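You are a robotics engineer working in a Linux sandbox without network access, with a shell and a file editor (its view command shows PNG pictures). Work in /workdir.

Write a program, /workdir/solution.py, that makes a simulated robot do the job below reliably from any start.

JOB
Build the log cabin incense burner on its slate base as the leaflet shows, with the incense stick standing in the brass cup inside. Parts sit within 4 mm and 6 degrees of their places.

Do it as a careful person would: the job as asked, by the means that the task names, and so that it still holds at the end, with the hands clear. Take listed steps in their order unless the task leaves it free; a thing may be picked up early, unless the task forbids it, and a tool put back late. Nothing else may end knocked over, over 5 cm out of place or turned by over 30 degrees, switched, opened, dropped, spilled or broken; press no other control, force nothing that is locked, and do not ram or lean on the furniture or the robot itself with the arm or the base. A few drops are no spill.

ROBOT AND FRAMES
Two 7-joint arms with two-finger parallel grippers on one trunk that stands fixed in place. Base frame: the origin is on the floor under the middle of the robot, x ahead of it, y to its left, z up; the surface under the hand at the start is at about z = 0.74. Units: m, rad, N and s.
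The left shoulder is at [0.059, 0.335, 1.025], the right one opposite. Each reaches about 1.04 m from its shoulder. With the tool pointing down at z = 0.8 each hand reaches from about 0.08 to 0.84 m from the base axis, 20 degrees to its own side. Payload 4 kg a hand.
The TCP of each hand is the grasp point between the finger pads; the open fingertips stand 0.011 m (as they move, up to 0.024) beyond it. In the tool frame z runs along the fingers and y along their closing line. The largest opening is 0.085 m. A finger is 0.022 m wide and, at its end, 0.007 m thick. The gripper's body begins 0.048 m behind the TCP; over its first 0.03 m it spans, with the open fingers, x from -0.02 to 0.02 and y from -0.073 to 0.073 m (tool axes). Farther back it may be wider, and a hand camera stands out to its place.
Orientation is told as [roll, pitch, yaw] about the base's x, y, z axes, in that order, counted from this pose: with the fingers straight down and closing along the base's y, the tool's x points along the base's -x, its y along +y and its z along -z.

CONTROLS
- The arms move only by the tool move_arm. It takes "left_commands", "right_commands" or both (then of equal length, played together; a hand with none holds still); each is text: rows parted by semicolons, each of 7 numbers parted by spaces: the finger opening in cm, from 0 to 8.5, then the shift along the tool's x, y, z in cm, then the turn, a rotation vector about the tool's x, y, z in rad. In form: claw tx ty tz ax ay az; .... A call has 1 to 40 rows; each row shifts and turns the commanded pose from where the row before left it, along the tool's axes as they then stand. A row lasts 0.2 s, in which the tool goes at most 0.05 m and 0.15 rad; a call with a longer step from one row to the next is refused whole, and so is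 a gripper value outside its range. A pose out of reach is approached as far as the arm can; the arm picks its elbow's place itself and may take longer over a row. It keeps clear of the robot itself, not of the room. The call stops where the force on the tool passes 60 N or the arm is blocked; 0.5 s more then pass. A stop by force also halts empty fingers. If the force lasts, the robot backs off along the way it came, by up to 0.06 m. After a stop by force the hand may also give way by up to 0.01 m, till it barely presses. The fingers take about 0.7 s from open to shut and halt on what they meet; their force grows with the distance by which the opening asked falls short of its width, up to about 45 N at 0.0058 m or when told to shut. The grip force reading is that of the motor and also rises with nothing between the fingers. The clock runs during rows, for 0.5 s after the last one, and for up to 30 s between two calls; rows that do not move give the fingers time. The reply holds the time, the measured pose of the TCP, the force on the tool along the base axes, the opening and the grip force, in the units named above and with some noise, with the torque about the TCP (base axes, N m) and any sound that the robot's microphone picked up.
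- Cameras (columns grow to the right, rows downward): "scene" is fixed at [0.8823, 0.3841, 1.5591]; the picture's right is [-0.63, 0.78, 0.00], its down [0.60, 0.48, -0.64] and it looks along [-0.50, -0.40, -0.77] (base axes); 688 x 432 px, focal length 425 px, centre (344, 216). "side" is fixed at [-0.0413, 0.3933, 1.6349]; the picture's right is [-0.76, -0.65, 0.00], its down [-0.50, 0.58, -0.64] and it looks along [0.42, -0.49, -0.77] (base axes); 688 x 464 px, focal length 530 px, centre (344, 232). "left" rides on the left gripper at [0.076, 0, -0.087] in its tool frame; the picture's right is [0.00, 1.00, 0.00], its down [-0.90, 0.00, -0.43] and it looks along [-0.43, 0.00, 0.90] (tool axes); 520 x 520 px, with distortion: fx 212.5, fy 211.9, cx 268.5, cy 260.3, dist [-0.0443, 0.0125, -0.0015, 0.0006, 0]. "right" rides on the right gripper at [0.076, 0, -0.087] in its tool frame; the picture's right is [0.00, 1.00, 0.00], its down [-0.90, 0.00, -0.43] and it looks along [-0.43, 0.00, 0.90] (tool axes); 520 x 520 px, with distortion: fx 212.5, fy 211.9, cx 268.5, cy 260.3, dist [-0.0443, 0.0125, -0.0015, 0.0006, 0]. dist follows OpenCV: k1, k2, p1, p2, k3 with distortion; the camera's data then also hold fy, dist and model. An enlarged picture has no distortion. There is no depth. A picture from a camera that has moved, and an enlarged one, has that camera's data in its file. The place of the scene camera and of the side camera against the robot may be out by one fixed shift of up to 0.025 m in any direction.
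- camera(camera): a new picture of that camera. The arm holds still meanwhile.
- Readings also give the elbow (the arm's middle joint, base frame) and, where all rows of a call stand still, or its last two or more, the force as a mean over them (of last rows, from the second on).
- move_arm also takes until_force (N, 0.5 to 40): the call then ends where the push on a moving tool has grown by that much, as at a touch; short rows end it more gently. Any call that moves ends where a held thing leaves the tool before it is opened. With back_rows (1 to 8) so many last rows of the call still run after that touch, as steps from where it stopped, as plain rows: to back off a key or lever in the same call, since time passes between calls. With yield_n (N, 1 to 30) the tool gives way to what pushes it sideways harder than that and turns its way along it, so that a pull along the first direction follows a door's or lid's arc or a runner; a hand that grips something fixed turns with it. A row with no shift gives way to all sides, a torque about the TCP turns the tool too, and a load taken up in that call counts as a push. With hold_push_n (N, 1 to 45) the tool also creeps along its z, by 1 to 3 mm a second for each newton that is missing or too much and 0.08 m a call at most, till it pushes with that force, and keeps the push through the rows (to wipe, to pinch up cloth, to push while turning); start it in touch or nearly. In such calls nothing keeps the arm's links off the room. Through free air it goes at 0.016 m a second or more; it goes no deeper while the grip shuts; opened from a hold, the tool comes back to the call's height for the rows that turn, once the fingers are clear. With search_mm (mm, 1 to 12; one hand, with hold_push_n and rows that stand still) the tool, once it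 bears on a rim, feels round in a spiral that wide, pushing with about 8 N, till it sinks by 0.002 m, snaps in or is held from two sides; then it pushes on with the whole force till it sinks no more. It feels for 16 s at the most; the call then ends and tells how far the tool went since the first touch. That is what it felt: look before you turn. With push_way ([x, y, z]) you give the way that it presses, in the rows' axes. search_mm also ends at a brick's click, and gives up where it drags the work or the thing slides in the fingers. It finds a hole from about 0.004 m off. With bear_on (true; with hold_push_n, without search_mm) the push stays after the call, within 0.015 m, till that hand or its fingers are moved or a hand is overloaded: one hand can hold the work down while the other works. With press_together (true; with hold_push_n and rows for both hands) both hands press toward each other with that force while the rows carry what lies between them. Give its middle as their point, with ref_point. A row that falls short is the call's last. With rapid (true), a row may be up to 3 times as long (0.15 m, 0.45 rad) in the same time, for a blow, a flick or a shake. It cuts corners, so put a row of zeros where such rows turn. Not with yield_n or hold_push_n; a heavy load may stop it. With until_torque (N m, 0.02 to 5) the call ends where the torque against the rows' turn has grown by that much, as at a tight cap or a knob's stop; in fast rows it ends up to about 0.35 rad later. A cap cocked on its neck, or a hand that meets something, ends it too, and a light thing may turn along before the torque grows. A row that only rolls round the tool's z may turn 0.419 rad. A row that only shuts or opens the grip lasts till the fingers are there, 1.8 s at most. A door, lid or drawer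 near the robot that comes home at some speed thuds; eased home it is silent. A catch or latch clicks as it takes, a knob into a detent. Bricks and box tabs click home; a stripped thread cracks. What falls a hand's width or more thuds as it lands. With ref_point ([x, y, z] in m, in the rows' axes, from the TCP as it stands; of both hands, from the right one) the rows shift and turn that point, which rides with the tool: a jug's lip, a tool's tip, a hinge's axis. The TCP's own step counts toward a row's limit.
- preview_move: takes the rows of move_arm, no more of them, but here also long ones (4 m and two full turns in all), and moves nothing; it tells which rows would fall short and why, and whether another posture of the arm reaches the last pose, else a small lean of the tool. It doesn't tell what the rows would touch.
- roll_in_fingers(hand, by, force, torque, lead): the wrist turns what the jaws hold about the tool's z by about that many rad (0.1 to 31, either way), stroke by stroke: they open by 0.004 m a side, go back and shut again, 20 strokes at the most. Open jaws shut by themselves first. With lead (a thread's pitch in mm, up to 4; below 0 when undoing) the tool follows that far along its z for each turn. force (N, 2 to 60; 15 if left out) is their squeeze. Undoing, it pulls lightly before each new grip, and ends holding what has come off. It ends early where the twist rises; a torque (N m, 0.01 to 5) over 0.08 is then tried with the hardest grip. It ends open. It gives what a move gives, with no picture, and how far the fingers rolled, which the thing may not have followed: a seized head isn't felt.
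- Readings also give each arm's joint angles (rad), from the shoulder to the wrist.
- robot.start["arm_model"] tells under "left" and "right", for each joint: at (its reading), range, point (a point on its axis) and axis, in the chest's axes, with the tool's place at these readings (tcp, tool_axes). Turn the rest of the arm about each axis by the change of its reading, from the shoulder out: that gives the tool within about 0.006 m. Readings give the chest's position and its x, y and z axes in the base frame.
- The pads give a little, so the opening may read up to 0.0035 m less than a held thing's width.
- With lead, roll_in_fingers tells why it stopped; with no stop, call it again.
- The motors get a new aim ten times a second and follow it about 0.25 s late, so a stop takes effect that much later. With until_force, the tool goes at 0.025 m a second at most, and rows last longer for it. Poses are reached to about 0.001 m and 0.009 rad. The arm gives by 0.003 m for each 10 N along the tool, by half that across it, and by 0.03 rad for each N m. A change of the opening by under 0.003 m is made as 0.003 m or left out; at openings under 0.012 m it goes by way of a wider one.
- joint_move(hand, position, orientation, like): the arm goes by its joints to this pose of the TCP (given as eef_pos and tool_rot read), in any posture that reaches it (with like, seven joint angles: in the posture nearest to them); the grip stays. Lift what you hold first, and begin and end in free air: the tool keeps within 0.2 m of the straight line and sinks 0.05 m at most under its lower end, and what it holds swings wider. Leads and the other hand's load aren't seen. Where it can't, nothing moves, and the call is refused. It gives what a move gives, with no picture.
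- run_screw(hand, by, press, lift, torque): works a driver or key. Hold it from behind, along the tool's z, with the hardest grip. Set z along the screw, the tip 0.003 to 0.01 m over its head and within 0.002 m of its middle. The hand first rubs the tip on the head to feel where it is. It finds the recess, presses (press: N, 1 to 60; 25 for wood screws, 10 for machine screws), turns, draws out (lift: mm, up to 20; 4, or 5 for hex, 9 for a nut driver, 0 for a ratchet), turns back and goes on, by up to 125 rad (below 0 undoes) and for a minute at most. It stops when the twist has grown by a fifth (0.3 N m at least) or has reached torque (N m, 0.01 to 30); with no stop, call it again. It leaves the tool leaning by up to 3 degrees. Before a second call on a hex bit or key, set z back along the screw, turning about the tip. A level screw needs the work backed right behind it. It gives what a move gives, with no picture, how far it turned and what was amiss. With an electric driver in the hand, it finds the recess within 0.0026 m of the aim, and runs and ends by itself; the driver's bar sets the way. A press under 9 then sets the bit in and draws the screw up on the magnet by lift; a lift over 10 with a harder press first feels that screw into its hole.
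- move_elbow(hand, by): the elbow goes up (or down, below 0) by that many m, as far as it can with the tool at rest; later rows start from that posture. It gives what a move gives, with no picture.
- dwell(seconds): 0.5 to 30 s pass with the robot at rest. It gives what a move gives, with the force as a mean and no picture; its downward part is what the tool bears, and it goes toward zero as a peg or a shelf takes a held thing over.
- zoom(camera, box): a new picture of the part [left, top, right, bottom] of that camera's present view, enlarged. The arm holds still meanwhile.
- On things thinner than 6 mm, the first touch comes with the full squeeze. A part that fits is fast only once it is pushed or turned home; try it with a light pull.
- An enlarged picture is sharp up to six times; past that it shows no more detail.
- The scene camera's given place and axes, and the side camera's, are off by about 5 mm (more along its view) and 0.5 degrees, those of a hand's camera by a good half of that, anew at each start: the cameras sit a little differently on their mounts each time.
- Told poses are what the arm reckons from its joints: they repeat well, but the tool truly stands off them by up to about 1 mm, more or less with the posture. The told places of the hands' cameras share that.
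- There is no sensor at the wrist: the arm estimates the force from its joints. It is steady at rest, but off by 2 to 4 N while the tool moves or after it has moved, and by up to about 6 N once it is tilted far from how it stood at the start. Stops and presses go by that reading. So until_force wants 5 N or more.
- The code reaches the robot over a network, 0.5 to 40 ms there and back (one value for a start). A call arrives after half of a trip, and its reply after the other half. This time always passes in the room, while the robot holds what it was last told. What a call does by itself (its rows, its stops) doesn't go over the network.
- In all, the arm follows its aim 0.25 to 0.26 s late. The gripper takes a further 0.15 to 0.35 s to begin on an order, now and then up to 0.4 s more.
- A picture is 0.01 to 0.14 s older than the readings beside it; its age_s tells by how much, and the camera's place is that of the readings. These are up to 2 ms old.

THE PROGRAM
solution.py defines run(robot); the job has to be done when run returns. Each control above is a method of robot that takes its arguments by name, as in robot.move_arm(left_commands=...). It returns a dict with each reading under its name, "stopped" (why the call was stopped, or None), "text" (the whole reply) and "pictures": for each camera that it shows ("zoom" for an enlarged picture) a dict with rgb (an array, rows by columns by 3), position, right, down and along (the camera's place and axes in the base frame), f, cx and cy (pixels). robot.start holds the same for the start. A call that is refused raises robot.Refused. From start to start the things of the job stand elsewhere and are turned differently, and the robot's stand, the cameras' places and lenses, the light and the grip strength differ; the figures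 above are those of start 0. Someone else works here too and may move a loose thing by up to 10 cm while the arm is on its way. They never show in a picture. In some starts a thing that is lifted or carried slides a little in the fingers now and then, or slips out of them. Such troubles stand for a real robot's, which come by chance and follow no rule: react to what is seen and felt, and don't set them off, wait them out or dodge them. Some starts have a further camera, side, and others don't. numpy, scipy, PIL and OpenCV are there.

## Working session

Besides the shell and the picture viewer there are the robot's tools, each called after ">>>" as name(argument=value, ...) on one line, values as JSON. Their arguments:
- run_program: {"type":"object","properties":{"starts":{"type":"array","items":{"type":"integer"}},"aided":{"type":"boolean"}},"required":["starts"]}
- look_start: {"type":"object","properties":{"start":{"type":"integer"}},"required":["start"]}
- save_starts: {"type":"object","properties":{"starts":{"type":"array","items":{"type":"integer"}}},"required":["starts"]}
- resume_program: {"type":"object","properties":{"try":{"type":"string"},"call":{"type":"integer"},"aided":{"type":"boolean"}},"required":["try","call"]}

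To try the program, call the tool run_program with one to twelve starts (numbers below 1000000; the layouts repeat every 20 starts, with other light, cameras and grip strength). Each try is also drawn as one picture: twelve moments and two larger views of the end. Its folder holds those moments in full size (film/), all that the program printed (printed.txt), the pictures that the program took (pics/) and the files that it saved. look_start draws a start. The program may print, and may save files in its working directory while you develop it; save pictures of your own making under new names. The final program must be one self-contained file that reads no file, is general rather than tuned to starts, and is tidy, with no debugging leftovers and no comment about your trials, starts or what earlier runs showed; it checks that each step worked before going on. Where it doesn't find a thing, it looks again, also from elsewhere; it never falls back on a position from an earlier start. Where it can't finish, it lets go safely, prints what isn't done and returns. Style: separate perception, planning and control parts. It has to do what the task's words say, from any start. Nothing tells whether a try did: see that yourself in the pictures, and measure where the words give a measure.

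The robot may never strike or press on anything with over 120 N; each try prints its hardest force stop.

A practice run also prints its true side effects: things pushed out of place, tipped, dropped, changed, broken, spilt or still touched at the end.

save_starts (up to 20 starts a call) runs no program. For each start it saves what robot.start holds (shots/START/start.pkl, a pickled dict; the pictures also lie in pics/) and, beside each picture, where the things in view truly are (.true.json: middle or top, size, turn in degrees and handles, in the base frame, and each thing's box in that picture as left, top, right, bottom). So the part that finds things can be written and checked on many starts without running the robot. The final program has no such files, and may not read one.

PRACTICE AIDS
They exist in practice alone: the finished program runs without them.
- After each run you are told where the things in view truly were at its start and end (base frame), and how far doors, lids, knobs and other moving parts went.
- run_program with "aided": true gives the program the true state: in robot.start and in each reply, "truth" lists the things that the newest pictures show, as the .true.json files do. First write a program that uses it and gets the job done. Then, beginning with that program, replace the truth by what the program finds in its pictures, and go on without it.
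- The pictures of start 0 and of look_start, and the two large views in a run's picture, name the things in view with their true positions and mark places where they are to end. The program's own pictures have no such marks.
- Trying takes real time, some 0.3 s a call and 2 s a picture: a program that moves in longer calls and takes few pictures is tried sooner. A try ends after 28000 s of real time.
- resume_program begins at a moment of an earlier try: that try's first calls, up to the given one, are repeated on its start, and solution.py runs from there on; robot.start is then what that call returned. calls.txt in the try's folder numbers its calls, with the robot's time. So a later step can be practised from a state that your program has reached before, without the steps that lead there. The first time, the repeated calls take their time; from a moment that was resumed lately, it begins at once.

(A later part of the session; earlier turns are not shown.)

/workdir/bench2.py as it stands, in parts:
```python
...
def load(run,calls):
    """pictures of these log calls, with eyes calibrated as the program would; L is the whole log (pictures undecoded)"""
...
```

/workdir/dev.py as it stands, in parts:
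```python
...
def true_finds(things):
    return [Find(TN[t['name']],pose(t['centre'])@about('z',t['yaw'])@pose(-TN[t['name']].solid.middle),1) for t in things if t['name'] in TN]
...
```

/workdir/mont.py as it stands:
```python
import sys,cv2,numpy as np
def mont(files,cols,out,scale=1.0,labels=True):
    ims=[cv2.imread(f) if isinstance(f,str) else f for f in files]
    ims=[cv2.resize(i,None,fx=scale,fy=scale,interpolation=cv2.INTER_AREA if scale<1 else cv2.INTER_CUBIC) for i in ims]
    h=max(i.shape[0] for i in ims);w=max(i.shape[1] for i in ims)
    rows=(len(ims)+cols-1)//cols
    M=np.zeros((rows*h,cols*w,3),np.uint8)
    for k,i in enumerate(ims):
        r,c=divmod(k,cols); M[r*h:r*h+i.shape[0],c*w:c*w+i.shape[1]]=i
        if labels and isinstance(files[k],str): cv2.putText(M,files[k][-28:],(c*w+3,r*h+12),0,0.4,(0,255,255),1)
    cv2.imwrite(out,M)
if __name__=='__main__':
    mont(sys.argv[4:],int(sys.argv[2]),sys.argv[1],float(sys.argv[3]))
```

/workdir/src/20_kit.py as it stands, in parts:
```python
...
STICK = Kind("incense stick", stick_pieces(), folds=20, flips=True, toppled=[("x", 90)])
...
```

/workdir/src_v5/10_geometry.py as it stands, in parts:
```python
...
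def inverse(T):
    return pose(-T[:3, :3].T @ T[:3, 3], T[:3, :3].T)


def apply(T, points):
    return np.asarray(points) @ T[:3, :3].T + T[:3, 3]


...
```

```bash
cd /workdir && cat x_trace.py x_drop.py bench2.py build.sh; ls; cat show.py; cat mkresume.py
```

```text
import traceback
TRACE = open('trace.txt', 'w')
def say(*a): TRACE.write('%6.1f #%d ' % (LOG.now, len(LOG.log) - 1) + ' '.join(str(x) for x in a) + '\n'); TRACE.flush()
def v(a, k=1000, n=1): return '[' + ' '.join('%.*f' % (n, x * k) for x in np.ravel(a)) + ']'
KN = {id(k.solid): k.name for k in (BASE, LEAFLET, *PARTS)}
def fs(f): return 'none' if f is None else '%s %.2f %s r%s%s;' % (f.kind.name, f.score, v(apply(f.pose, f.kind.solid.middle), n=0), f.rest, '' if f.rest == 0 else ' up' + v(f.pose[2, :3], 1, 2))
QUIET = 0
def traced(owner, name, before=None, after=None, quiet=False):
    old = owner[name] if isinstance(owner, dict) else getattr(owner, name)
    def new(*a, **k):
        global QUIET
        if before: before(*a, **k)
        QUIET += quiet; t = time.process_time()
        try: r = old(*a, **k)
        finally: QUIET -= quiet
        if after: after(r, time.process_time() - t, *a, **k)
        return r
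    if isinstance(owner, dict): owner[name] = new
    else: setattr(owner, name, new)
G = globals()
def _fit(f, dt, pictures, shape, guess, others=(), frame=None, doubt=None, reaches=None, eye=None):
    if QUIET or 'step' in sys._getframe(2).f_locals and f.score < 0.8 or reaches == (2,): return
    F = (pose() if frame is None else frame)[:3, :3]; c = shape[0][0].middle
    say('   fit', sys._getframe(2).f_code.co_name[:12], KN.get(id(shape[0][0])), 's%.2f n%.0f' % (f.score, f.seen), 'd', v(F.T @ (apply(f.pose, c) - apply(guess, c))), v(F.T @ turn_vector(f.pose[:3, :3] @ guess[:3, :3].T), 57.3), *(['eye', v(eye.error)] if eye else []))
import sys
traced(G, 'fit_shape', after=_fit)
traced(G, 'search', quiet=True, after=lambda r, dt, *a, **k: say('search %.0fs' % dt, *map(fs, r)))
traced(G, 'search_stray', quiet=True, after=lambda r, dt, p, kind, *a: say('   stray %.0fs' % dt, kind.name, '->', fs(r[0] if r else None)))
def _unmoved(r, dt, p, find, others): r or say('   MOVED', fs(find))
traced(G, 'unmoved', quiet=True, after=_unmoved)
def nearest(kind, T):
    c = apply(T, kind.solid.middle); ts = [t for t in LOG.truth or [] if t['name'].split()[-1] == kind.name.split()[-1]]
    t = min(ts, key=lambda t: np.linalg.norm(np.array(t['centre']) - c), default=None)
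    return t and '%s %s y%s t%s' % (t['name'].split()[0], v(t['centre'], n=0), t.get('yaw'), t.get('tilt'))
traced(Lookout, 'inspect', after=lambda r, dt, s, g, least: say('INSPECT %.0fs' % dt, r, fs(LAST[0]), 'TRUE', nearest(g.kind, LAST[0].pose)))
LAST = [None]
traced(Builder, 'hand_over', before=lambda s, g: say('HANDOVER from', g.side), after=lambda r, dt, s, g: say('handed to', r.side, v(r.tool[:3, 3], n=0), v(r.tool[:3, 2], 1, 2)))
traced(G, 'explain', quiet=True, after=lambda r, dt, *a: (LAST.__setitem__(0, r), QUIET or say('   explain', fs(r))))
MOST_SETBACKS = 9
traced(G, 'plan_pick', after=lambda p, dt, sc, arms, parts, grips, on, **k: say('PICK %.0fs' % dt, *((p.arm.side, fs(p.part), 'of %d' % len(grips), 'z', v((p.part.pose @ p.grip.take)[:3, 2], 1, 2), 'open %.0f cost %.1f' % (p.opening * 1000, p.cost)) if p else ['none', len(grips)])))
traced(G, 'plan_landing', after=lambda r, dt, *a: say('LANDING %.0fs' % dt, fs(r)))
def truths(spot): return ['%s %s y%s t%s' % (t['name'].split()[0] + t['name'].split()[-1], v(t['centre'], n=0), t.get('yaw'), t.get('tilt')) for t in LOG.truth or [] if np.hypot(*(np.array(t['centre'][:2]) - spot)) < 0.25 and (t.get('tilt') or t['name'] == WATCH)]
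WATCH = None
traced(Lookout, 'review', before=lambda s, spot: say('REVIEW', v(spot, n=0)), after=lambda r, dt, s, spot: say('reviewed %.0fs' % dt, 'built', len(s.scene.built), 'missing', [k.name for k in s.scene.missing()], *[fs(f) for f in s.scene.loose if f.rest != 0]))
def _move(ok, dt, self, path, *a, **k):
    if not ok or 'until_force' in k or distance(self.tool, path[-1]) > 0.004:
        say('  move', self.side, ok, (self.stopped or '')[:90], 'left', v(path[-1][:3, 3] - self.tool[:3, 3]), '%.1fdeg' % np.degrees(angle(self.tool, path[-1])), 'F', v(self.force, 1), 'gap %.1f sq %.0f' % (self.gap * 1000, self.squeeze))
traced(Arm, 'move', after=_move)
GRASPED = [0, 0]
def _grasp(r, dt, self, load): GRASPED[:] = LOG.now, GRASPED[1] + 1; say('  grasp #%d gap %.1f sq %.0f' % (GRASPED[1], self.gap * 1000, self.squeeze))
traced(Arm, 'grasp', after=_grasp)
def _trouble(self, what, spot):
    last = LOG.log[-1][2]
    say('TROUBLE', what, v(spot, n=0), '%.1fs after grasp' % (LOG.now - GRASPED[0]), [l[:70] for l in last.get('text', '').split('\n') if 'stop' in l or 'sound' in l or 'hear' in l])
traced(Trouble, '__init__', before=_trouble)
_main = main
def main(robot):
    try: _main(robot)
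    except Exception: say(traceback.format_exc()); print(traceback.format_exc()[-400:])
traced(G, 'plan_push', after=lambda p, dt, *a: say('PUSH', p and (p.arm.side, fs(p.part), v(p.shift, n=0))))

traced(Arm, 'read', after=lambda r, dt, s, reply: vars(s).update(squeeze=reply[s.side + '_grasp_force'], force=np.array(reply[s.side + '_ft_force'])))
# dev only: lets go of parts during the carry, to practise the recovery
MOST_SETBACKS = 24
_rng = np.random.default_rng()
_todo = set(_rng.choice(14, 5, replace=False).tolist()); _armed = [None]
def _put_before(self, arm, slots):
    n = len(self.scene.built); _armed[0] = _rng.choice(['travel', 'travel', 'travel', 'approach']) if n in _todo else None; _todo.discard(n)
traced(Builder, 'put_in', before=_put_before)
_send = Arm.send
def send(self, rows, **options):
    if self.load and _armed[0] == 'approach': _armed[0] = 'now'
    elif self.load and _armed[0]:
        moving = len(rows) - 2; k = int(_rng.integers(int(0.55 * moving), moving + 1)) if _armed[0] == 'travel' else 1
        _armed[0] = None; kind = self.load.kind; shut = self.opening; k = max(k, 1)
        text = self.text(rows[:k]); self.opening = self.load.width + 0.012
        text += ';' + self.text((rows[k:k + 3] + [np.zeros(6)])[:40 - k]); self.opening = shut
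        self.read(self.robot.move_arm(**{f"{self.side}_commands": text}))
        say('DROP', kind.name, 'row', k, 'of', moving, 'at', v(self.tool[:3, 3], n=0))
        rows = [np.zeros(6)]
    return _send(self, rows, **options)
Arm.send = send
from dev import *
def load(run,calls):
    """pictures of these log calls, with eyes calibrated as the program would; L is the whole log (pictures undecoded)"""
    L=pickle.load(open(f'runs/{run}/log.pkl','rb')); st=L[0][2]
    eyes={s:Eye(st['pictures'][s],toolof(st,s)) for s in('left','right')}; P={}; seen={}
    for i,(n,k,r) in enumerate(L):
        if 'time_s' in r: last=r
        if i<=31:
            for t in r.get('truth') or []: seen[(t['name'],tuple(t['centre']))]=t
        if n=='zoom':
            s=k['camera']; d=r['pictures']['zoom']; eyes[s].compare(d,toolof(last,s))
            if i<=31 or i in calls:
                P[i]=p=Picture({**d,'rgb':cv2.imdecode(d['rgb'],1)},eyes[s],last[s+'_finger_gap']); p.side=s; p.call=i; p.truth=r.get('truth')
    truth=true_finds(seen.values()); tb=[t for t in truth if t.kind is BASE][0].pose; W=[]
    for s,e in eyes.items():
        mine=[p for p in P.values() if p.side==s][:7]; e.white=table_colour(mine[0])
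        f=fit_shape(mine[:4],BASE.shape,tb,eye=e,reaches=(14,7,3,1.5,1.2)); W+=[mine[0]]+mine[4:]
    tab=Volume(W,WORK_AREA,[t for t in truth if t.kind is LEAFLET]).table_outline()
    for e in eyes.values(): e.table=tab
    return L,P,W,truth,Find(BASE,f.pose)
#!/bin/bash
# build.sh            -> final program;  build.sh x.py -> dev program with logging wrapper and x.py's overrides
cd /workdir
if [ -z "$1" ]; then cat src/*.py > solution.py; else (cat src/*.py | sed 's/^def run(robot)/def main(robot)/'; cat devtail.py; echo; cat "$@") > solution.py; fi
python3 -c "import ast;ast.parse(open('solution.py').read())" && wc -l solution.py
all.txt
bench
bench.py
bench2.py
body.py
build.sh
close0.pkl
close1.pkl
col.pkl
col2.pkl
col3.pkl
course.py
dev.py
devlib.py
devtail.py
dims.pkl
errs.py
errs2.py
lay.py
m1.png
m2.png
meas.py
measstate.pkl
mkresume.py
mock.py
mock_events.py
mockrun
mont.py
pics
record.py
resume.pkl
runs
shots
show.py
solution.py
src
src_v1
src_v2
src_v3
src_v4
src_v5
stage.pkl
stage.py
start0
sub.py
t1.py
t10.py
t11.py
t12.py
t13.py
t14.py
t15.py
t16.py
t17.py
t18.py
t19.py
t2.py
t20.py
t21.py
t22.py
t23.py
t24.py
t25.py
t26.py
t27.py
t28.py
t3.py
t30.py
t31.py
t32.py
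t33.py
t34.py
t35.py
t36.py
t37.py
t38.py
t39.py
t4.py
t40.py
t41.py
t42.py
t43.py
t44.py
t45.py
t46.py
t47.py
t48.py
t49.py
t5.py
t50.py
t51.py
t6.py
t7.py
t8.py
t9.py
v.py
x_drop.py
x_hand.py
x_resume.py
x_survey.py
x_trace.py
"""show.py RUN call call ... -> /tmp/m.png montage of zoom pictures, by index in log.pkl"""
import sys,cv2,numpy as np,pickle
L=pickle.load(open(f'/workdir/runs/{sys.argv[1]}/log.pkl','rb')); ims=[]
for c in sys.argv[2:]:
    c=int(c)
    while 'zoom' not in L[c][2]['pictures']: c-=1
    im=cv2.imdecode(L[c][2]['pictures']['zoom']['rgb'],1)[...,::-1]
    im=cv2.resize(im,(400,400),interpolation=cv2.INTER_AREA); cv2.putText(im,str(c),(5,18),0,0.6,(0,0,255),2); ims.append(im)
while len(ims)%3 and len(ims)>3: ims.append(np.zeros_like(ims[0]))
cv2.imwrite('/tmp/m.png',np.vstack([np.hstack(ims[i:i+3]) for i in range(0,len(ims),3)]))
"""mkresume.py RUN CALL [N_SURE] -> x_resume.py: overlay that restores the program's state at that call (dev only)."""
from bench2 import *
import base64,zlib
run,call=sys.argv[1],int(sys.argv[2]); sure=int(sys.argv[3]) if len(sys.argv)>3 else 0
L,P,W,truth,base=load(run,[]); st=dict(L[0][2]); st.pop('truth',None)
st['pictures']={s:{**st['pictures'][s],'rgb':np.zeros((520,520,3),np.uint8)} for s in('left','right')}
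eyes={p.side:dict(mount=p.eye.mount,offset=p.eye.offset,error=p.eye.error,white=p.eye.white,table=p.eye.table,pairs=p.eye.pairs[:12]) for p in P.values()}
sc=Scene(); sc.base=base.pose; recent={}
for _,_,r in L[max(call-25,0):call+1]:
    for t in r.get('truth') or []: recent[(t['name'],tuple(t['centre']))]=t
for f in true_finds([t for t in recent.values() if t.get('tilt',0) in (0,180)]):
    if f.kind in PARTS and not any(clash(f,o) for o in sc.loose): sc.add(f)
built=sorted(set(range(sure))|{SLOTS.index(s) for s in sc.built}); names=lambda fs:[(f.kind.name,f.pose) for f in fs]
loose=names([f for f in sc.loose if lowest(f.kind.solid,f.pose)<0.003]+[t for t in truth if t.kind is LEAFLET])
last=[r for _,_,r in L[:call+1] if 'time_s' in r][-1]
import os
ALL=pickle.load(open('resume.pkl','rb')) if os.path.exists('resume.pkl') else {}
ALL[last['time_s']]=(st,eyes,base.pose,built,loose); pickle.dump(ALL,open('resume.pkl','wb'))
blob=base64.b64encode(zlib.compress(pickle.dumps(ALL))).decode()
open('x_resume.py','w').write(f'''
import base64, zlib
_ALL = pickle.loads(zlib.decompress(base64.b64decode("{blob}")))
_init = Builder.__init__
def _resumed(self, robot):
    r = robot.dwell(seconds=0.5); _st, _eyes, _base, _built, _loose = _ALL[min(_ALL, key=lambda t: abs(t - r['time_s']))]
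    robot.start = _st; _init(self, robot); sc = self.scene
    for arm in self.crew.arms:
        vars(arm.eye).update(_eyes[arm.side]); arm.read(r); arm.opening = min(arm.gap, WIDE_OPEN); arm.parked = arm.tool[1, 3] * arm.sign > 0.5
    sc.base, sc.table, sc.built = _base, arm.eye.table, [SLOTS[k] for k in _built]
    sc.loose = [Find(next(k for k in (LEAFLET, *PARTS) if k.name == n), T) for n, T in _loose]
Builder.__init__ = _resumed
Lookout.survey = lambda self: None
''')
print(built,[n for n,_ in loose])
```

```bash
cd /workdir && export OMP_NUM_THREADS=1; for s in 42 43 45 47; do echo == $s; grep -n "" runs/022_start$s/trace.txt | sed -n '1,200p' | awk '/PICK.*stick/{f=1} f{print} /PICK.*log/{if(f)exit}' | cut -c1-170 | head -40; done; ls runs | tail -30; cat dev.py
```

```text
== 42
7:  53.0 #30 PICK 0s left incense stick 0.84 [565 -103 755] r0; of 240 z [0.00 -0.00 -1.00] open 28 cost 0.5
8:  72.2 #32    fit fit_with_ret incense stick s0.97 n88 d [0.3 -1.9 0.0] [-0.0 -0.0 0.3]
9:  73.5 #34    fit fit_with_ret incense stick s0.95 n131 d [0.1 0.0 -0.1] [0.0 0.0 -0.4]
10:  75.1 #35   move left True  left [0.0 0.4 0.1] 0.4deg F [1.0 1.1 -0.7] gap 28.1 sq 0
11:  76.4 #36   grasp #1 gap 13.6 sq 26
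12:  76.4 #37    fit sight_load incense stick s0.54 n69 d [-0.3 0.2 0.2] [-0.1 -0.2 0.0]
13:  76.4 #37    fit sight_load incense stick s0.53 n70 d [-0.4 0.2 0.3] [-0.1 -0.1 0.0]
14:  76.4 #37    fit fit_with_ret incense stick s0.55 n69 d [-0.5 0.2 0.5] [-0.3 -0.0 0.1]
15:  80.2 #39    fit sight_load incense stick s0.61 n70 d [-0.2 -0.1 0.2] [0.1 -0.3 -0.0]
16:  80.2 #39    fit sight_load incense stick s0.61 n70 d [-0.3 -0.1 0.3] [0.1 -0.2 -0.0]
17:  80.2 #39    fit fit_with_ret incense stick s0.60 n68 d [0.2 -0.1 -0.3] [0.3 -0.9 0.0]
18:  80.2 #40    fit sight_cabin slate base s0.98 n381 d [-0.1 -0.2 -0.3] [-0.0 0.0 -0.1]
19:  82.9 #42    fit sight_load incense stick s0.52 n69 d [-0.0 0.0 0.0] [0.1 0.1 -0.0]
20:  82.9 #42    fit sight_load incense stick s0.52 n70 d [-0.1 0.0 0.0] [0.0 0.1 -0.0]
21:  82.9 #42    fit fit_with_ret incense stick s0.49 n71 d [2.2 0.0 -3.2] [0.1 -2.7 -0.0]
22:  82.9 #43    fit sight_cabin slate base s0.98 n666 d [0.2 0.1 0.1] [-0.0 -0.0 0.0]
23:  87.4 #44   move left False stopped in row 17 (left hand): the force on the tool changed by as much as was asked; the  left [-2.3 -2.7 -16.5] 8.7deg F [-1.8 -0.3 -0.5
24:  89.1 #46    fit sight_load incense stick s0.28 n83 d [0.1 0.3 -0.1] [-0.1 0.2 0.1]
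25:  89.1 #46    fit sight_load incense stick s0.53 n95 d [4.9 0.5 -10.6] [-0.2 2.0 0.3]
26:  89.1 #46    fit fit_with_ret incense stick s0.55 n102 d [0.4 0.3 4.0] [0.1 10.5 0.3]
27:  89.1 #47    fit sight_cabin slate base s0.97 n307 d [-0.1 0.3 -0.1] [0.0 -0.0 -0.0]
28:  91.1 #48   move left False stopped in row 5 (left hand): the force on the tool changed by as much as was asked; the c left [-11.5 11.3 -26.2] 40.5deg F [-0.7 -0.4 -0
29:  94.2 #49   move left True  left [-3.7 5.2 -10.1] 1.2deg F [1.9 -4.1 13.5] gap 13.6 sq 27
30:  94.2 #50    fit sight_load incense stick s0.28 n91 d [-0.9 -1.1 0.6] [0.1 -0.6 -0.6]
31:  94.2 #50    fit sight_load incense stick s0.28 n93 d [-1.6 -1.2 2.3] [0.1 -0.1 -0.7]
32:  94.2 #50    fit fit_with_ret incense stick s0.33 n95 d [-2.4 -1.9 5.1] [1.6 1.8 -1.7]
33:  94.2 #51    fit sight_cabin slate base s0.96 n304 d [0.3 -0.2 -0.0] [-0.0 -0.0 0.0]
34:  97.6 #52   move left False stopped in row 11 (left hand): the force on the tool changed by as much as was asked; the  left [2.6 1.0 -5.3] 0.4deg F [1.0 1.4 -1.7] gap
35:  98.9 #53 TROUBLE the incense stick does not go into its place [486 64 788] 22.5s after grasp []
36:  98.9 #53 LANDING 0s incense stick 1.00 [390 -60 755] r0;
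37: 101.9 #55    fit sight_load incense stick s0.13 n70 d [2.3 0.1 0.9] [-0.0 0.1 0.0]
38: 101.9 #55    fit sight_load incense stick s0.86 n68 d [-4.9 -0.0 -3.3] [-0.3 -2.9 -0.0]
39: 101.9 #55    fit fit_with_ret incense stick s0.85 n67 d [-4.4 -0.0 -4.1] [-0.6 -3.6 -0.1]
40: 101.9 #55    fit fit_with_ret incense stick s0.86 n68 d [9.5 -0.0 -4.0] [-0.6 -3.6 0.1]
41: 101.9 #55    fit fit_with_ret incense stick s0.86 n68 d [-1.2 -0.0 -4.9] [-0.6 7.8 -0.1]
42: 104.2 #57   move left True  left [-0.1 0.4 -0.4] 0.2deg F [1.4 1.0 1.3] gap 13.6 sq 20
43: 118.5 #66    stray 1s incense stick -> incense stick 0.90 [390 -59 756] rNone up[0.03 -0.03 1.00];
44: 118.5 #66    explain incense stick 0.90 [391 -59 756] r0;
45: 118.5 #66 INSPECT 2s True incense stick 0.90 [391 -59 756] r0; TRUE incense [392 -60 755] y39.0 t0
46: 118.5 #66 REVIEW [486 64]
== 43
7:  56.9 #30 PICK 0s left incense stick 0.85 [361 -150 755] r0; of 240 z [-0.00 -0.00 -1.00] open 28 cost 0.6
8:  74.4 #32    fit fit_with_ret incense stick s0.97 n90 d [-1.3 0.8 0.1] [-0.0 -0.0 -1.8]
9:  75.8 #34    fit fit_with_ret incense stick s0.87 n136 d [0.1 -0.2 0.1] [-0.0 0.0 2.7]
10:  77.4 #35   move left True  left [-0.8 -0.3 0.4] 0.4deg F [0.6 0.1 -0.7] gap 27.9 sq 0
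11:  79.3 #36   grasp #1 gap 14.1 sq 16
12:  79.3 #37    fit sight_load incense stick s0.56 n64 d [-0.5 0.0 -0.4] [-0.1 0.4 0.0]
13:  79.3 #37    fit sight_load incense stick s0.57 n64 d [-0.3 0.0 -0.7] [-0.1 0.2 -0.0]
14:  79.3 #37    fit fit_with_ret incense stick s0.56 n63 d [-0.8 0.0 -0.0] [-0.2 0.8 0.1]
15:  84.5 #39    fit sight_load incense stick s0.58 n50 d [0.3 -0.2 -0.1] [0.2 -0.5 -0.0]
16:  84.5 #39    fit sight_load incense stick s0.57 n51 d [0.5 -0.3 -1.4] [0.2 -0.7 -0.0]
17:  84.5 #39    fit fit_with_ret incense stick s0.60 n45 d [2.8 -0.3 -11.3] [1.1 -4.3 0.4]
18:  84.5 #40    fit sight_cabin slate base s0.99 n305 d [0.3 -0.2 -0.2] [-0.0 -0.1 -0.1]
19:  86.2 #42    fit sight_load incense stick s0.56 n48 d [0.1 0.1 -0.1] [0.0 -0.3 0.0]
20:  86.2 #42    fit sight_load incense stick s0.56 n49 d [0.4 0.0 -1.5] [-0.0 -0.5 0.0]
21:  86.2 #42    fit fit_with_ret incense stick s0.53 n43 d [1.6 -0.0 -7.6] [0.5 -2.7 0.3]
22:  86.2 #43    fit sight_cabin slate base s0.99 n295 d [-0.2 -0.3 -0.0] [-0.0 -0.0 0.0]
23:  88.1 #44   move left True  left [-0.4 -0.6 0.1] 0.5deg F [-0.1 -0.4 -0.6] gap 14.1 sq 15
24:  90.8 #47    fit sight_cabin slate base s0.97 n426 d [0.0 0.3 0.0] [0.0 0.0 -0.0]
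25:  90.8 #47    explain incense stick 0.25 [561 -87 774] rNone up[0.00 0.00 1.00];
26:  90.8 #47 TROUBLE the incense stick may not sit right [551 -86 808] 11.5s after grasp []
27:  92.3 #48 REVIEW [551 -86]
28: 106.6 #57    fit fitted slate base s0.94 n1787 d [0.5 0.1 -0.2] [0.0 0.0 -0.0]
29: 106.6 #57    MOVED incense stick 1.00 [562 -87 774] rNone up[0.00 0.00 1.00];
30: 106.6 #57    MOVED chimney 0.64 [480 78 758] r0;
31: 106.6 #57    stray 2s chimney -> chimney 0.77 [481 78 757] rNone up[0.03 -0.01 1.00];
32: 121.0 #64    stray 4s chimney -> chimney 0.94 [480 78 758] rNone up[-0.00 -0.01 -1.00];
33: 121.0 #64    explain chimney 0.93 [480 78 758] r0;
34: 121.0 #64 INSPECT 5s True chimney 0.93 [480 78 758] r0; TRUE stone [481 79 757] y170.0 t0
35: 121.0 #64    stray 2s incense stick -> incense stick 0.79 [544 -83 770] rNone up[0.71 -0.17 0.68];
36: 136.1 #66   move right True  left [1.0 0.7 5.9] 0.5deg F [-0.2 0.3 0.4] gap 85.1 sq 0
37: 139.7 #71    stray 3s incense stick -> incense stick 0.88 [544 -83 771] rNone up[0.04 0.75 -0.66];
38: 139.7 #71    explain incense stick 0.79 [544 -83 771] rNone up[0.00 0.75 -0.66];
39: 139.7 #71 INSPECT 3s True incense stick 0.79 [544 -83 771] rNone up[0.00 0.75 -0.66]; TRUE incense [544 -83 771] y119.0 t131
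40: 139.7 #71 reviewed 13s built 0 missing [] incense stick 0.79 [544 -83 771] rNone up[0.00 0.75 -0.66];
41: 139.7 #71 PICK 0s right incense stick 0.79 [544 -83 771] rNone up[0.00 0.75 -0.66]; of 240 z [-0.40 -0.21 -0.89] open 28 cost 5.8
42: 145.9 #73    fit fit_with_ret incense stick s0.90 n66 d [-0.8 -0.4 -0.9] [0.1 0.3 0.4]
43: 147.3 #75    fit fit_with_ret incense stick s0.86 n83 d [0.4 0.1 0.3] [0.0 0.1 -0.0]
44: 149.2 #76   move right True  left [0.3 -0.3 0.3] 0.2deg F [0.5 0.9 0.8] gap 27.9 sq 0
45: 151.0 #77   grasp #2 gap 13.6 sq 16
46: 151.0 #78    fit sight_load incense stick s0.67 n32 d [0.1 0.0 0.4] [-0.2 0.3 -0.8]
== 45
7:  56.4 #30 PICK 0s right incense stick 0.84 [299 88 755] r0; of 240 z [-0.00 -0.00 -1.00] open 28 cost 1.1
8:  77.8 #33    fit fit_with_ret incense stick s0.83 n90 d [0.3 -0.7 -0.1] [-0.0 0.0 1.3]
9:  79.2 #35    fit fit_with_ret incense stick s0.78 n132 d [-0.1 0.0 -0.2] [-0.0 0.0 3.4]
10:  80.8 #36   move right True  left [-0.1 0.7 0.3] 0.3deg F [0.0 -0.8 1.8] gap 28.4 sq 0
11:  82.1 #37   grasp #1 gap 13.6 sq 17
12:  82.1 #38    fit sight_load incense stick s0.18 n68 d [0.4 -0.1 0.4] [0.0 -0.1 -0.0]
13:  82.1 #38    fit sight_load incense stick s0.19 n69 d [0.1 -0.1 0.8] [0.0 0.1 -0.0]
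14:  82.1 #38    fit fit_with_ret incense stick s0.23 n70 d [-2.9 -0.2 1.6] [0.5 -11.2 0.2]
15:  83.6 #39 TROUBLE the incense stick does not sit in the fingers as it should [300 88 777] 1.5s after grasp []
16:  84.7 #40 REVIEW [300 88]
17:  98.8 #49    stray 2s incense stick -> incense stick 0.94 [298 88 755] rNone up[-0.01 0.02 -1.00];
18: 106.5 #55    stray 1s incense stick -> incense stick 0.96 [299 88 755] rNone up[-0.00 0.01 1.00];
19: 106.5 #55    explain incense stick 0.95 [299 88 755] r0;
20: 106.5 #55 INSPECT 2s True incense stick 0.95 [299 88 755] r0; TRUE incense [299 88 755] y25.0 t0
21: 106.5 #55 reviewed 4s built 0 missing []
22: 106.5 #55 PICK 0s left incense stick 0.95 [299 88 755] r0; of 240 z [-0.00 0.00 -1.00] open 28 cost 1.1
23: 110.5 #57    fit fit_with_ret incense stick s0.91 n87 d [0.2 -0.2 -0.2] [0.0 0.0 -3.5]
24: 111.9 #59    fit fit_with_ret incense stick s0.77 n134 d [-0.1 0.3 -0.2] [0.0 0.0 -1.4]
25: 113.5 #60   move left True  left [-0.2 -0.5 -0.3] 0.2deg F [0.0 0.2 -0.5] gap 27.6 sq 0
26: 114.6 #61   grasp #2 gap 14.0 sq 17
27: 114.6 #62    fit sight_load incense stick s0.52 n67 d [0.2 0.1 0.5] [0.0 -0.2 0.0]
28: 114.6 #62    fit sight_load incense stick s0.53 n68 d [-0.1 0.1 1.0] [0.0 0.1 0.0]
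29: 114.6 #62    fit fit_with_ret incense stick s0.53 n66 d [0.0 0.1 0.8] [0.2 -0.1 0.0]
30: 119.2 #64    fit sight_load incense stick s0.78 n67 d [-0.1 0.0 0.1] [0.1 -0.1 -0.0]
31: 119.2 #64    fit sight_load incense stick s0.78 n67 d [-0.2 0.0 0.2] [0.1 -0.0 -0.0]
32: 119.2 #64    fit fit_with_ret incense stick s0.77 n69 d [0.6 0.0 -0.9] [0.2 -1.0 -0.0]
33: 119.2 #65    fit sight_cabin slate base s0.97 n335 d [0.2 -0.1 -0.1] [-0.0 0.1 0.0]
34: 120.9 #67    fit sight_load incense stick s0.64 n66 d [-0.0 -0.0 -0.1] [-0.0 0.1 -0.0]
35: 120.9 #67    fit sight_load incense stick s0.64 n66 d [0.0 -0.0 -0.1] [-0.0 0.1 -0.0]
36: 120.9 #67    fit fit_with_ret incense stick s0.65 n68 d [2.1 0.0 -3.1] [-0.1 -2.5 -0.0]
37: 120.9 #68    fit sight_cabin slate base s0.98 n254 d [0.2 0.1 0.0] [-0.0 0.0 -0.1]
38: 122.7 #69   move left True  left [0.3 0.1 -0.7] 0.3deg F [-0.4 1.0 0.5] gap 14.0 sq 17
39: 125.6 #72    fit sight_cabin slate base s0.98 n378 d [-0.2 0.1 0.3] [0.0 0.0 0.0]
40: 125.6 #72    explain incense stick 0.83 [552 -89 773] rNone up[-0.00 -0.00 1.00];
41: 125.6 #72 PICK 0s left short log 0.91 [334 -138 752] r0; of 216 z [0.00 -0.00 -1.00] open 40 cost 0.5
== 47
7:  56.5 #30 PICK 0s left incense stick 0.79 [313 61 755] r0; of 240 z [-0.00 -0.00 -1.00] open 28 cost 0.8
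8:  74.4 #32    fit fit_with_ret incense stick s0.97 n89 d [0.0 -1.1 0.0] [-0.0 -0.0 1.7]
9:  75.8 #34    fit fit_with_ret incense stick s0.98 n135 d [-0.0 -0.3 0.1] [0.0 -0.0 1.7]
10:  77.5 #35   move left True  left [0.2 -0.4 -0.2] 0.2deg F [-1.5 -0.3 -0.6] gap 28.4 sq 0
11:  79.0 #36   grasp #1 gap 14.0 sq 30
12:  79.0 #37    fit sight_load incense stick s0.93 n62 d [0.4 0.1 0.4] [0.1 0.1 0.0]
13:  79.0 #37    fit sight_load incense stick s0.93 n62 d [0.2 0.1 0.6] [0.2 0.3 0.0]
14:  79.0 #37    fit fit_with_ret incense stick s0.93 n62 d [0.1 0.1 0.8] [0.3 0.4 0.1]
15:  84.0 #39    fit sight_load incense stick s0.93 n62 d [-0.1 0.0 0.2] [0.1 -0.0 0.0]
16:  84.0 #39    fit sight_load incense stick s0.93 n62 d [-0.2 0.0 0.3] [0.1 0.1 0.0]
17:  84.0 #39    fit fit_with_ret incense stick s0.92 n64 d [-0.3 0.0 0.4] [0.1 0.2 0.0]
18:  84.0 #40    fit sight_cabin slate base s0.96 n444 d [0.1 -0.2 -0.4] [0.1 -0.0 0.0]
19:  85.9 #42    fit sight_load incense stick s0.88 n62 d [-0.1 -0.0 0.0] [0.0 0.0 0.0]
20:  85.9 #42    fit sight_load incense stick s0.88 n63 d [-0.1 -0.0 0.1] [0.0 0.1 0.0]
21:  85.9 #42    fit fit_with_ret incense stick s0.87 n61 d [-0.2 -0.0 0.2] [0.0 0.2 0.0]
22:  85.9 #43    fit sight_cabin slate base s0.97 n402 d [0.2 -0.0 0.1] [0.1 0.0 -0.0]
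23:  87.7 #44   move left False stopped in row 3 (left hand): the force on the tool changed by as much as was asked; the c left [-0.1 0.2 -6.3] 0.2deg F [-0.2 0.8 0.3] ga
24:  89.1 #46    fit sight_load incense stick s0.91 n62 d [-0.1 -0.0 -0.1] [0.0 0.0 0.0]
25:  89.1 #46    fit sight_load incense stick s0.91 n62 d [-0.1 -0.0 -0.1] [0.0 0.0 0.0]
26:  89.1 #46    fit fit_with_ret incense stick s0.91 n63 d [-0.1 -0.0 -0.1] [0.0 0.0 0.1]
27:  89.1 #47    fit sight_cabin slate base s0.97 n404 d [-0.1 -0.0 -0.1] [0.0 0.0 0.0]
28:  90.8 #48   move left True  left [0.1 0.0 0.3] 0.4deg F [-1.5 0.7 -0.3] gap 14.0 sq 29
29:  93.5 #51    fit sight_cabin slate base s0.96 n444 d [-0.2 0.2 0.0] [0.0 -0.0 0.0]
30:  93.5 #51    explain incense stick 0.63 [557 -56 774] rNone up[0.00 0.00 1.00];
31:  93.5 #51 PICK 0s left short log 0.97 [362 -216 753] r0; of 216 z [0.00 0.00 -1.00] open 40 cost 1.0
012_start19
013_start23
013_start26
014_start21
014_start24
014_start27
014_start29
014_start32
014_start35
015_start0
016_start22
016_start25
016_start28
016_start31
016_start35
016_start39
017_start35
018_start35
019_start29
020_start31
021_start31
022_start40
022_start42
022_start43
022_start45
022_start47
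022_start55
022_start57
022_start59
mock
import glob,pickle,sys,json,time
exec(''.join(open(f).read() for f in sorted(glob.glob('/workdir/src/*.py'))))
from mont import mont
def bgr(rgb): return cv2.cvtColor(np.ascontiguousarray(rgb).astype(np.uint8),cv2.COLOR_RGB2BGR)
TN={'slate base':BASE,'incense stick':STICK,'short notched log':SHORT_LOG,'long notched log':LONG_LOG,'cabin gable':GABLE,'cabin doorway':DOORWAY,'cabin roof':ROOF,'stone chimney':CHIMNEY,'log cabin leaflet':LEAFLET}
def true_finds(things):
    return [Find(TN[t['name']],pose(t['centre'])@about('z',t['yaw'])@pose(-TN[t['name']].solid.middle),1) for t in things if t['name'] in TN]
def pose_err(kind,A,B):
    return min((distance(A@S@pose(kind.solid.middle),B@pose(kind.solid.middle))*1000+(0 if kind is STICK else angle(A@S,B)*57.3),distance(A@S@pose(kind.solid.middle),B@pose(kind.solid.middle))*1000,0 if kind is STICK else angle(A@S,B)*57.3) for S in kind.symmetries)[1:]
def toolof(r,s): return pose(r[s+'_eef_pos'],Rotation.from_euler('xyz',r[s+'_tool_rot']).as_matrix()@np.diag([-1.,1,-1]))
def log_pictures(L):
    st=L[0][2]; eyes={s:Eye(st['pictures'][s],toolof(st,s)) for s in('left','right')}; out=[]; last=st
    for n,k,r in L:
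        if 'time_s' in r: last=r
        if n=='zoom' and k['camera'] in eyes:
            p=Picture(r['pictures']['zoom'],eyes[k['camera']],last[k['camera']+'_finger_gap']); p.side=k['camera']; p.truth=r.get('truth'); p.t=last['time_s']; out.append(p)
    return eyes,out
def draw(p,bodies,col=(0,255,255)):
    im=bgr(p.rgb).copy()
    for b in bodies:
        try: px=outline(p,[b],[o for o in bodies if o is not b],900)[1]
        except Exception as e: continue
        for u,v in px: cv2.circle(im,(int(u),int(v)),0,col,-1)
    return im
def all_true(i):
    seen={}
    for f in sorted(glob.glob(f'/workdir/shots/{i}/pics/*.true.json')):
        for t in json.load(open(f))['things']: seen[(t['name'],tuple(t['centre']))]=t
    return list(seen.values())
def load_log(run,last=None):
    L=pickle.load(open(glob.glob(f'/workdir/runs/{run}*/log.pkl')[0] if not run.endswith('pkl') else run,'rb'))[:last]
    for _,_,r in L:
        for p in r['pictures'].values(): p['rgb']=cv2.imdecode(p['rgb'],1)
    return L
np.set_printoptions(linewidth=200,suppress=True)
def log_truth(L):
    seen={}
    for _,_,r in L:
        for t in r.get('truth') or []: seen[(t['name'],tuple(t['centre']))]=t
    return true_finds(seen.values())
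def survey_log(run):
    L=load_log(run); eyes,P=log_pictures(L); truth=log_truth(L)
    if run.startswith('008'): P=P[1::3]
    tb=[t for t in truth if t.kind is BASE][0].pose
    for s,e in eyes.items():
        mine=[p for p in P if p.side==s]; p=[q for q in mine if q.f<210][1 if run.startswith('007') else 0]
        g=np.dstack(np.meshgrid(np.arange(.4,.7,.005),np.arange(-.3,.3,.005),[0.74])).reshape(-1,3); px=p.project(g); px=px[p.holds(px)]
        e.white=table_colour(p.sample(px[None])[0])
        f=fit_shape(mine,BASE.shape,tb,eye=e,reaches=(12,6,3,1.5,1.2))
    return P,truth,Find(BASE,f.pose,1)
def colour_samples(p,bodies,rng,n=400):
    u,v=np.meshgrid(np.arange(0,520,4)+.5,np.arange(0,520,4)+.5); px=np.c_[u.ravel(),v.ravel()]; r=p.rays(px); o=p.camera[:3,3]
    d,_,m,w=cast_all(bodies,o,r); X=o+r*((0.74-o[2])/np.minimum(r[:,2],-1e-3))[:,None]
    m=np.where((w<0)&~((X[:,0]>.38)&(X[:,0]<.75)&(np.abs(X[:,1])<.45)),-1,m).reshape(u.shape); m[p.clear_of_hand[::4,::4]<.5]=-1
    out=[]
    for k in range(9):
        e=cv2.erode((m==k).astype(np.uint8),np.ones((3,3) if k not in(OLIVE,STONE,RED) or p.f>210 else (2,2)))>0
        c=p.rgb[::4,::4][e]
        if len(c): out.append((k,c[rng.permutation(len(c))[:n]],p.eye.white))
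    return out
def colour_report(data):
  for k,n in enumerate('TABLE WOOD SLATE GREEN RED OLIVE STONE BRASS BLACK PAPER'.split()):
    D=[(c,t) for kk,c,t in data if kk==k]
    if not D: continue
    f=np.vstack([np.log((c+6)/(t+6)) for c,t in D]);u=f[:,0]-f[:,1];v=f[:,2]-f[:,1];l=f.mean(1)
    odds=np.hstack([material_odds(c,t) for c,t in D]); print(n,len(f),np.round(odds.mean(1),2),end='\n   ')
    for a in np.arange(-2.4,0.6,0.3):
        s=(l>=a)&(l<a+0.3)
        if s.mean()>0.015: print('[%.2f %d%% u%.2f/%.3f v%.2f/%.3f]'%(a+.15,100*s.mean(),np.median(u[s]),1.48*np.median(np.abs(u[s]-np.median(u[s]))),np.median(v[s]),1.48*np.median(np.abs(v[s]-np.median(v[s])))),end=' ')
    print()
```

```bash
cd /workdir && export OMP_NUM_THREADS=1; cat > t52.py <<'E'
import sys,cv2,numpy as np,pickle
items=[('022_start42',[37,42,46,55]),('022_start43',[37,39,42]),('022_start45',[38,62,64]),('022_start47',[37,42])]
ims=[]
for run,calls in items:
    L=pickle.load(open(f'runs/{run}/log.pkl','rb'))
    for c in calls:
        im=cv2.imdecode(L[c][2]['pictures']['zoom']['rgb'],1)[...,::-1]
        im=(255*(im/255.)**0.7).astype(np.uint8)
        im=cv2.resize(im,(330,330),interpolation=cv2.INTER_AREA); cv2.putText(im,run[-2:]+' #%d'%c,(5,18),0,0.6,(0,0,255),2); ims.append(im)
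cv2.imwrite('/tmp/m.png',np.vstack([np.hstack(ims[i:i+4]) for i in range(0,len(ims),4)]))
E
python3 t52.py
```

```text
(no output)
```

View /tmp/m.png

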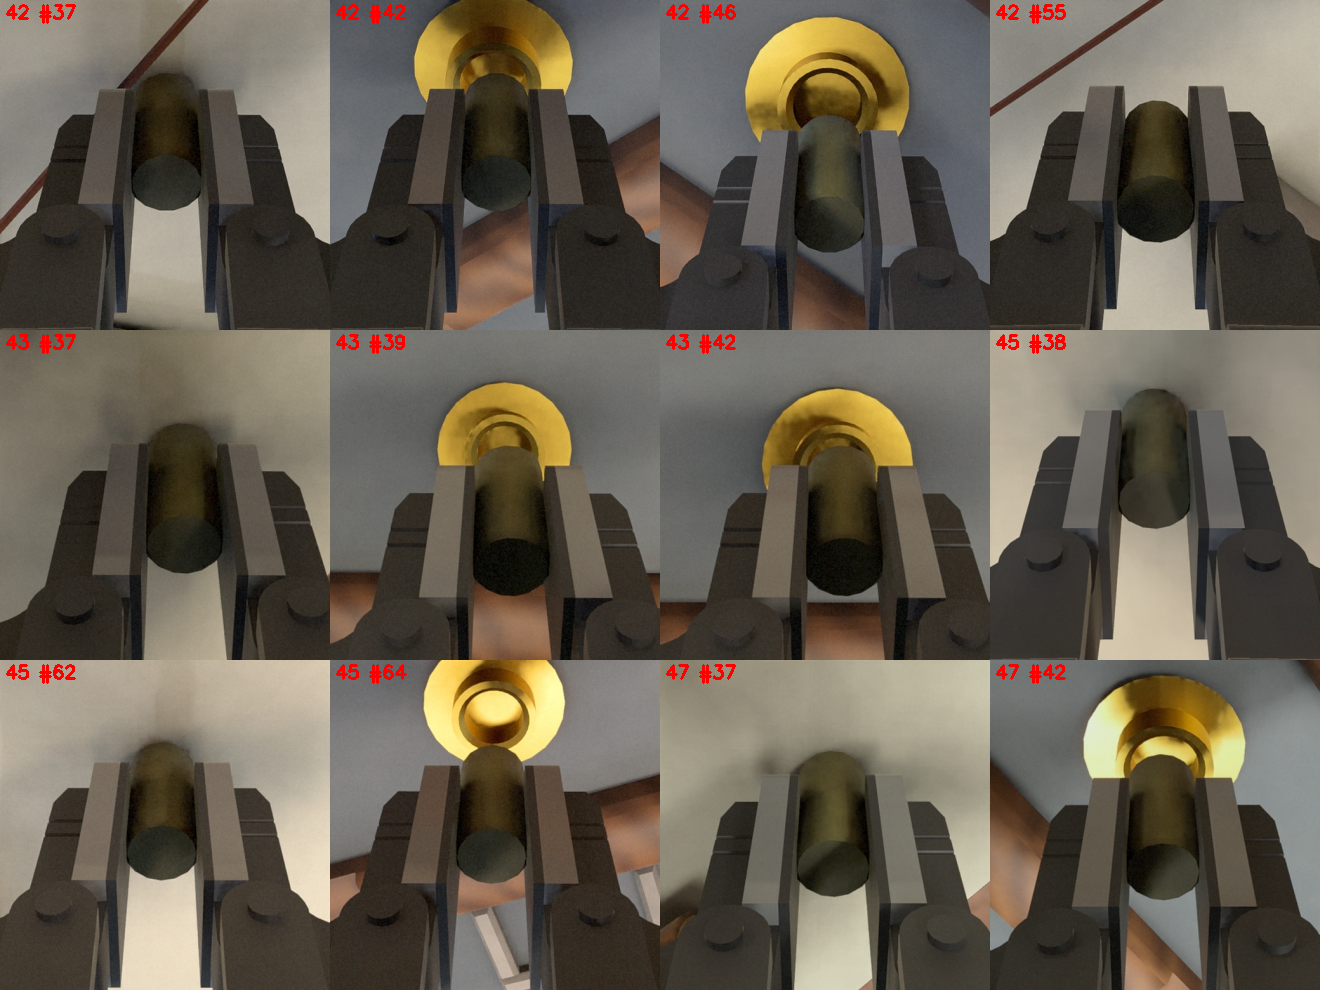

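```bash
cd /workdir && export OMP_NUM_THREADS=1; cat devtail.py; python3 - <<'E'
import pickle
L=pickle.load(open('runs/022_start43/log.pkl','rb'))
for c in (36,37,39,42): print(c,L[c][0],[t for t in L[c][2].get('truth') or [] if 'stick' in t['name']])
E
ls runs | head -60 | tr '\n' ' '
```

```text
# ---- development wrapper ----
import pickle, time, json
class Logged:
    def __init__(self, robot):
        self._r = robot; self.Refused = robot.Refused; self.start = robot.start; self.log = []; self.truth = robot.start.get('truth')
        self.add('start', {}, robot.start); self.t0 = time.time(); self.now = 0
    def add(self, name, kw, r):
        c = dict(r); c['pictures'] = {k: {**p, 'rgb': cv2.imencode('.png', np.asarray(p['rgb']), [cv2.IMWRITE_PNG_COMPRESSION, 1])[1]} for k, p in r.get('pictures', {}).items()}
        self.log.append((name, kw, c))
        if r.get('truth') is not None: self.truth = r['truth']
        self.now = r.get('time_s', getattr(self, 'now', 0))
    def __getattr__(self, name):
        def call(**kw):
            r = getattr(self._r, name)(**kw); self.add(name, kw, r); return r
        return call
def run(robot):
    global LOG
    LOG = Logged(robot)
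    try: main(LOG)
    finally:
        pickle.dump(LOG.log, open('log.pkl', 'wb')); print('END t=%.0f real=%.0f cpu=%.0f calls=%d' % (LOG.now, time.time() - LOG.t0, time.process_time(), len(LOG.log) - 1))
36 move_arm [{'name': 'incense stick', 'centre': [0.361, -0.149, 0.755], 'size': [0.014, 0.014, 0.03], 'yaw': -35.0, 'tilt': 0, 'foot_top_z': [0.74, 0.77]}]
37 zoom [{'name': 'incense stick', 'centre': [0.361, -0.149, 0.755], 'size': [0.014, 0.014, 0.03], 'yaw': -35.0, 'tilt': 0, 'foot_top_z': [0.74, 0.77]}]
39 zoom [{'name': 'incense stick', 'centre': [0.56, -0.086, 0.824], 'size': [0.014, 0.014, 0.03], 'yaw': 22.0, 'tilt': 21, 'foot_top_z': [0.806, 0.841]}]
42 zoom [{'name': 'incense stick', 'centre': [0.56, -0.087, 0.803], 'size': [0.014, 0.014, 0.03], 'yaw': 23.0, 'tilt': 21, 'foot_top_z': [0.785, 0.82]}]
002_start1 003_start1 004_start0 005_start0 006_start0 007_start0 007_start1 007_start2 007_start3 008_start4 008_start5 009_start0 009_start4 009_start5 009_start6 010_start0 010_start4 010_start5 010_start6 011_start0 011_start10 011_start11 011_start12 011_start4 011_start7 011_start8 011_start9 012_start1 012_start13 012_start14 012_start15 012_start16 012_start17 012_start18 012_start19 013_start23 013_start26 014_start21 014_start24 014_start27 014_start29 014_start32 014_start35 015_start0 016_start22 016_start25 016_start28 016_start31 016_start35 016_start39 017_start35 018_start35 019_start29 020_start31 021_start31 022_start40 022_start42 022_start43 022_start45 022_start47 
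```

```bash
cd /workdir && export OMP_NUM_THREADS=1; cat > mkhand.py <<'E'
# collects in-hand pictures with truth -> hand_<run>.pkl
from bench2 import *
import os
os.makedirs('handb',exist_ok=True)
for d in sorted(glob.glob('runs/01[2-6]_*')+glob.glob('runs/022_*')):
    run=os.path.basename(d)
    if not os.path.exists(d+'/log.pkl') or os.path.exists(f'handb/{run}.pkl'): continue
    L=pickle.load(open(d+'/log.pkl','rb'))
    calls=[]; last=None
    for i,(n,k,r) in enumerate(L[:140]):
        if 'time_s' in r: last=r
        if n=='zoom' and i>31 and 0.012<last[k['camera']+'_finger_gap']<0.016: calls.append(i)
    del L
    try: L,P,W,truth,base=load(run,calls)
    except Exception as e: print(run,'ERR',e); continue
    out=[]; held=None
    for c in calls:
        p=P[c]; ts=[t for t in p.truth or [] if 'stick' in t['name']]
        if not ts: continue
        t=ts[0]; zoomed=p.f>500
        if not zoomed: continue
        if t['tilt']==0 and abs(t['centre'][2]-0.755)<0.0015 and (held is None or c-lastc>8): held=inverse(p.tool)@true_finds([t])[0].pose; first=True
        else: first=False
        lastc=c
        if held is None: continue
        off=apply(inverse(p.tool),t['centre'])-apply(held,STICK.solid.middle)
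        out.append(dict(call=c,first=first,held=held,off=off,tilt=t['tilt'],data=dict(rgb=p.rgb.astype(np.uint8),position=p.told[:3,3],right=p.told[:3,0],down=p.told[:3,1],along=p.told[:3,2],f=p.f,cx=p.centre[0],cy=p.centre[1]),eye=p.eye,gap=0.014,base=base.pose))
    pickle.dump([{**o,'eye':{k:v for k,v in vars(o['eye']).items() if k not in('lens','pairs')}} for o in out],open(f'handb/{run}.pkl','wb'))
    print(run,[(o['call'],np.round(o['off']*1000,0).tolist()) for o in out],flush=True)
E
timeout 570 python3 mkhand.py 2>&1 | cut -c1-220
```

```text
012_start1 [(38, [0.0, 0.0, -0.0]), (40, [0.0, 0.0, 0.0]), (43, [0.0, -1.0, 0.0])]
012_start13 [(37, [-0.0, 0.0, -0.0]), (39, [0.0, -1.0, -1.0]), (42, [1.0, -2.0, -0.0])]
012_start14 [(37, [-0.0, -0.0, -0.0]), (39, [-0.0, 0.0, -0.0]), (42, [-1.0, -0.0, -0.0])]
012_start15 [(37, [0.0, 0.0, 0.0]), (39, [-0.0, -0.0, 1.0]), (42, [-1.0, 0.0, 1.0])]
012_start16 [(37, [0.0, -0.0, 0.0]), (39, [1.0, -0.0, -0.0]), (42, [2.0, -0.0, -1.0])]
012_start17 [(37, [-0.0, 0.0, -0.0]), (39, [0.0, 0.0, 0.0]), (42, [-0.0, 1.0, -0.0])]
012_start18 []
012_start19 [(51, [0.0, -0.0, -0.0]), (53, [0.0, -1.0, -0.0]), (56, [0.0, -0.0, 0.0])]
013_start23 [(37, [-0.0, -0.0, -0.0]), (57, [6.0, 2.0, 2.0]), (59, [4.0, 2.0, 2.0]), (80, [-0.0, 0.0, -0.0]), (82, [-1.0, -0.0, -0.0]), (85, [0.0, 0.0, -1.0])]
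013_start26 [(37, [-0.0, -0.0, -0.0]), (132, [5.0, 1.0, 3.0]), (134, [4.0, -0.0, 3.0])]
014_start21 [(38, [-0.0, 0.0, -0.0]), (40, [-1.0, 0.0, 0.0]), (43, [-1.0, -0.0, 0.0])]
014_start24 [(37, [0.0, 0.0, 0.0]), (39, [-0.0, -0.0, 0.0]), (42, [0.0, 0.0, 0.0])]
014_start27 [(37, [0.0, 0.0, -0.0]), (93, [4.0, 2.0, 1.0]), (96, [1.0, 1.0, 2.0]), (114, [-1.0, 3.0, 0.0]), (116, [-0.0, 1.0, 0.0]), (119, [0.0, 2.0, 0.0])]
014_start29 [(37, [0.0, -0.0, -0.0]), (39, [-1.0, 1.0, -0.0]), (42, [-0.0, 1.0, -0.0])]
014_start32 [(37, [0.0, -0.0, -0.0]), (39, [-1.0, -0.0, -0.0]), (42, [-1.0, -0.0, -1.0])]
014_start35 [(37, [-0.0, 0.0, -0.0]), (81, [-5.0, 2.0, 5.0]), (84, [-5.0, 3.0, 5.0]), (101, [0.0, -0.0, -0.0]), (103, [1.0, -1.0, -0.0]), (106, [1.0, -0.0, -0.0])]
015_start0 ERR 'scene'
016_start22 [(37, [-0.0, 0.0, -0.0]), (39, [-0.0, 0.0, -0.0]), (42, [-1.0, 1.0, 0.0])]
016_start25 [(37, [-0.0, 0.0, -0.0]), (39, [1.0, -1.0, -1.0]), (42, [-0.0, -1.0, -0.0])]
016_start28 [(38, [0.0, 0.0, -0.0]), (62, [7.0, -0.0, 2.0]), (64, [5.0, -2.0, 2.0]), (81, [0.0, -0.0, 0.0]), (83, [0.0, 1.0, -0.0]), (86, [-0.0, 1.0, 0.0])]
016_start31 [(37, [-0.0, -0.0, -0.0])]
016_start35 []
016_start39 [(37, [-0.0, 0.0, -0.0]), (61, [0.0, 0.0, 0.0]), (63, [0.0, 0.0, 0.0]), (66, [1.0, 0.0, 0.0]), (70, [1.0, 1.0, -0.0])]
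022_start40 [(37, [0.0, -0.0, -0.0]), (39, [0.0, -1.0, -0.0]), (42, [0.0, -0.0, -0.0])]
022_start42 [(37, [-0.0, 0.0, -0.0]), (39, [0.0, -0.0, 0.0]), (42, [1.0, -0.0, -0.0]), (46, [1.0, 1.0, 0.0]), (50, [1.0, 0.0, -0.0]), (55, [2.0, 0.0, -12.0]), (82, [-0.0, -0.0, -0.0]), (84, [0.0, 1.0, 0.0]), (87, [1.0, 1
022_start43 [(37, [-0.0, 0.0, -0.0]), (39, [0.0, 0.0, 1.0]), (42, [1.0, 1.0, 1.0]), (78, [-2.0, 1.0, 3.0]), (80, [-2.0, 2.0, 4.0]), (83, [-3.0, 1.0, 4.0])]
022_start45 [(38, [0.0, 0.0, 0.0]), (62, [0.0, 0.0, -0.0]), (64, [-1.0, -0.0, -0.0]), (67, [-1.0, -0.0, -0.0])]
022_start47 [(37, [0.0, 0.0, -0.0]), (39, [1.0, -1.0, -0.0]), (42, [1.0, 0.0, -0.0]), (46, [0.0, -0.0, -1.0])]
022_start55 [(65, [-0.0, -0.0, -0.0]), (67, [1.0, 0.0, -0.0]), (70, [1.0, -1.0, 0.0])]
022_start57 [(37, [-0.0, 0.0, -0.0]), (39, [-1.0, 1.0, -0.0]), (42, [-1.0, 1.0, -0.0])]
022_start59 [(37, [0.0, -0.0, 0.0]), (39, [1.0, 1.0, -0.0]), (42, [0.0, 1.0, 0.0])]
```

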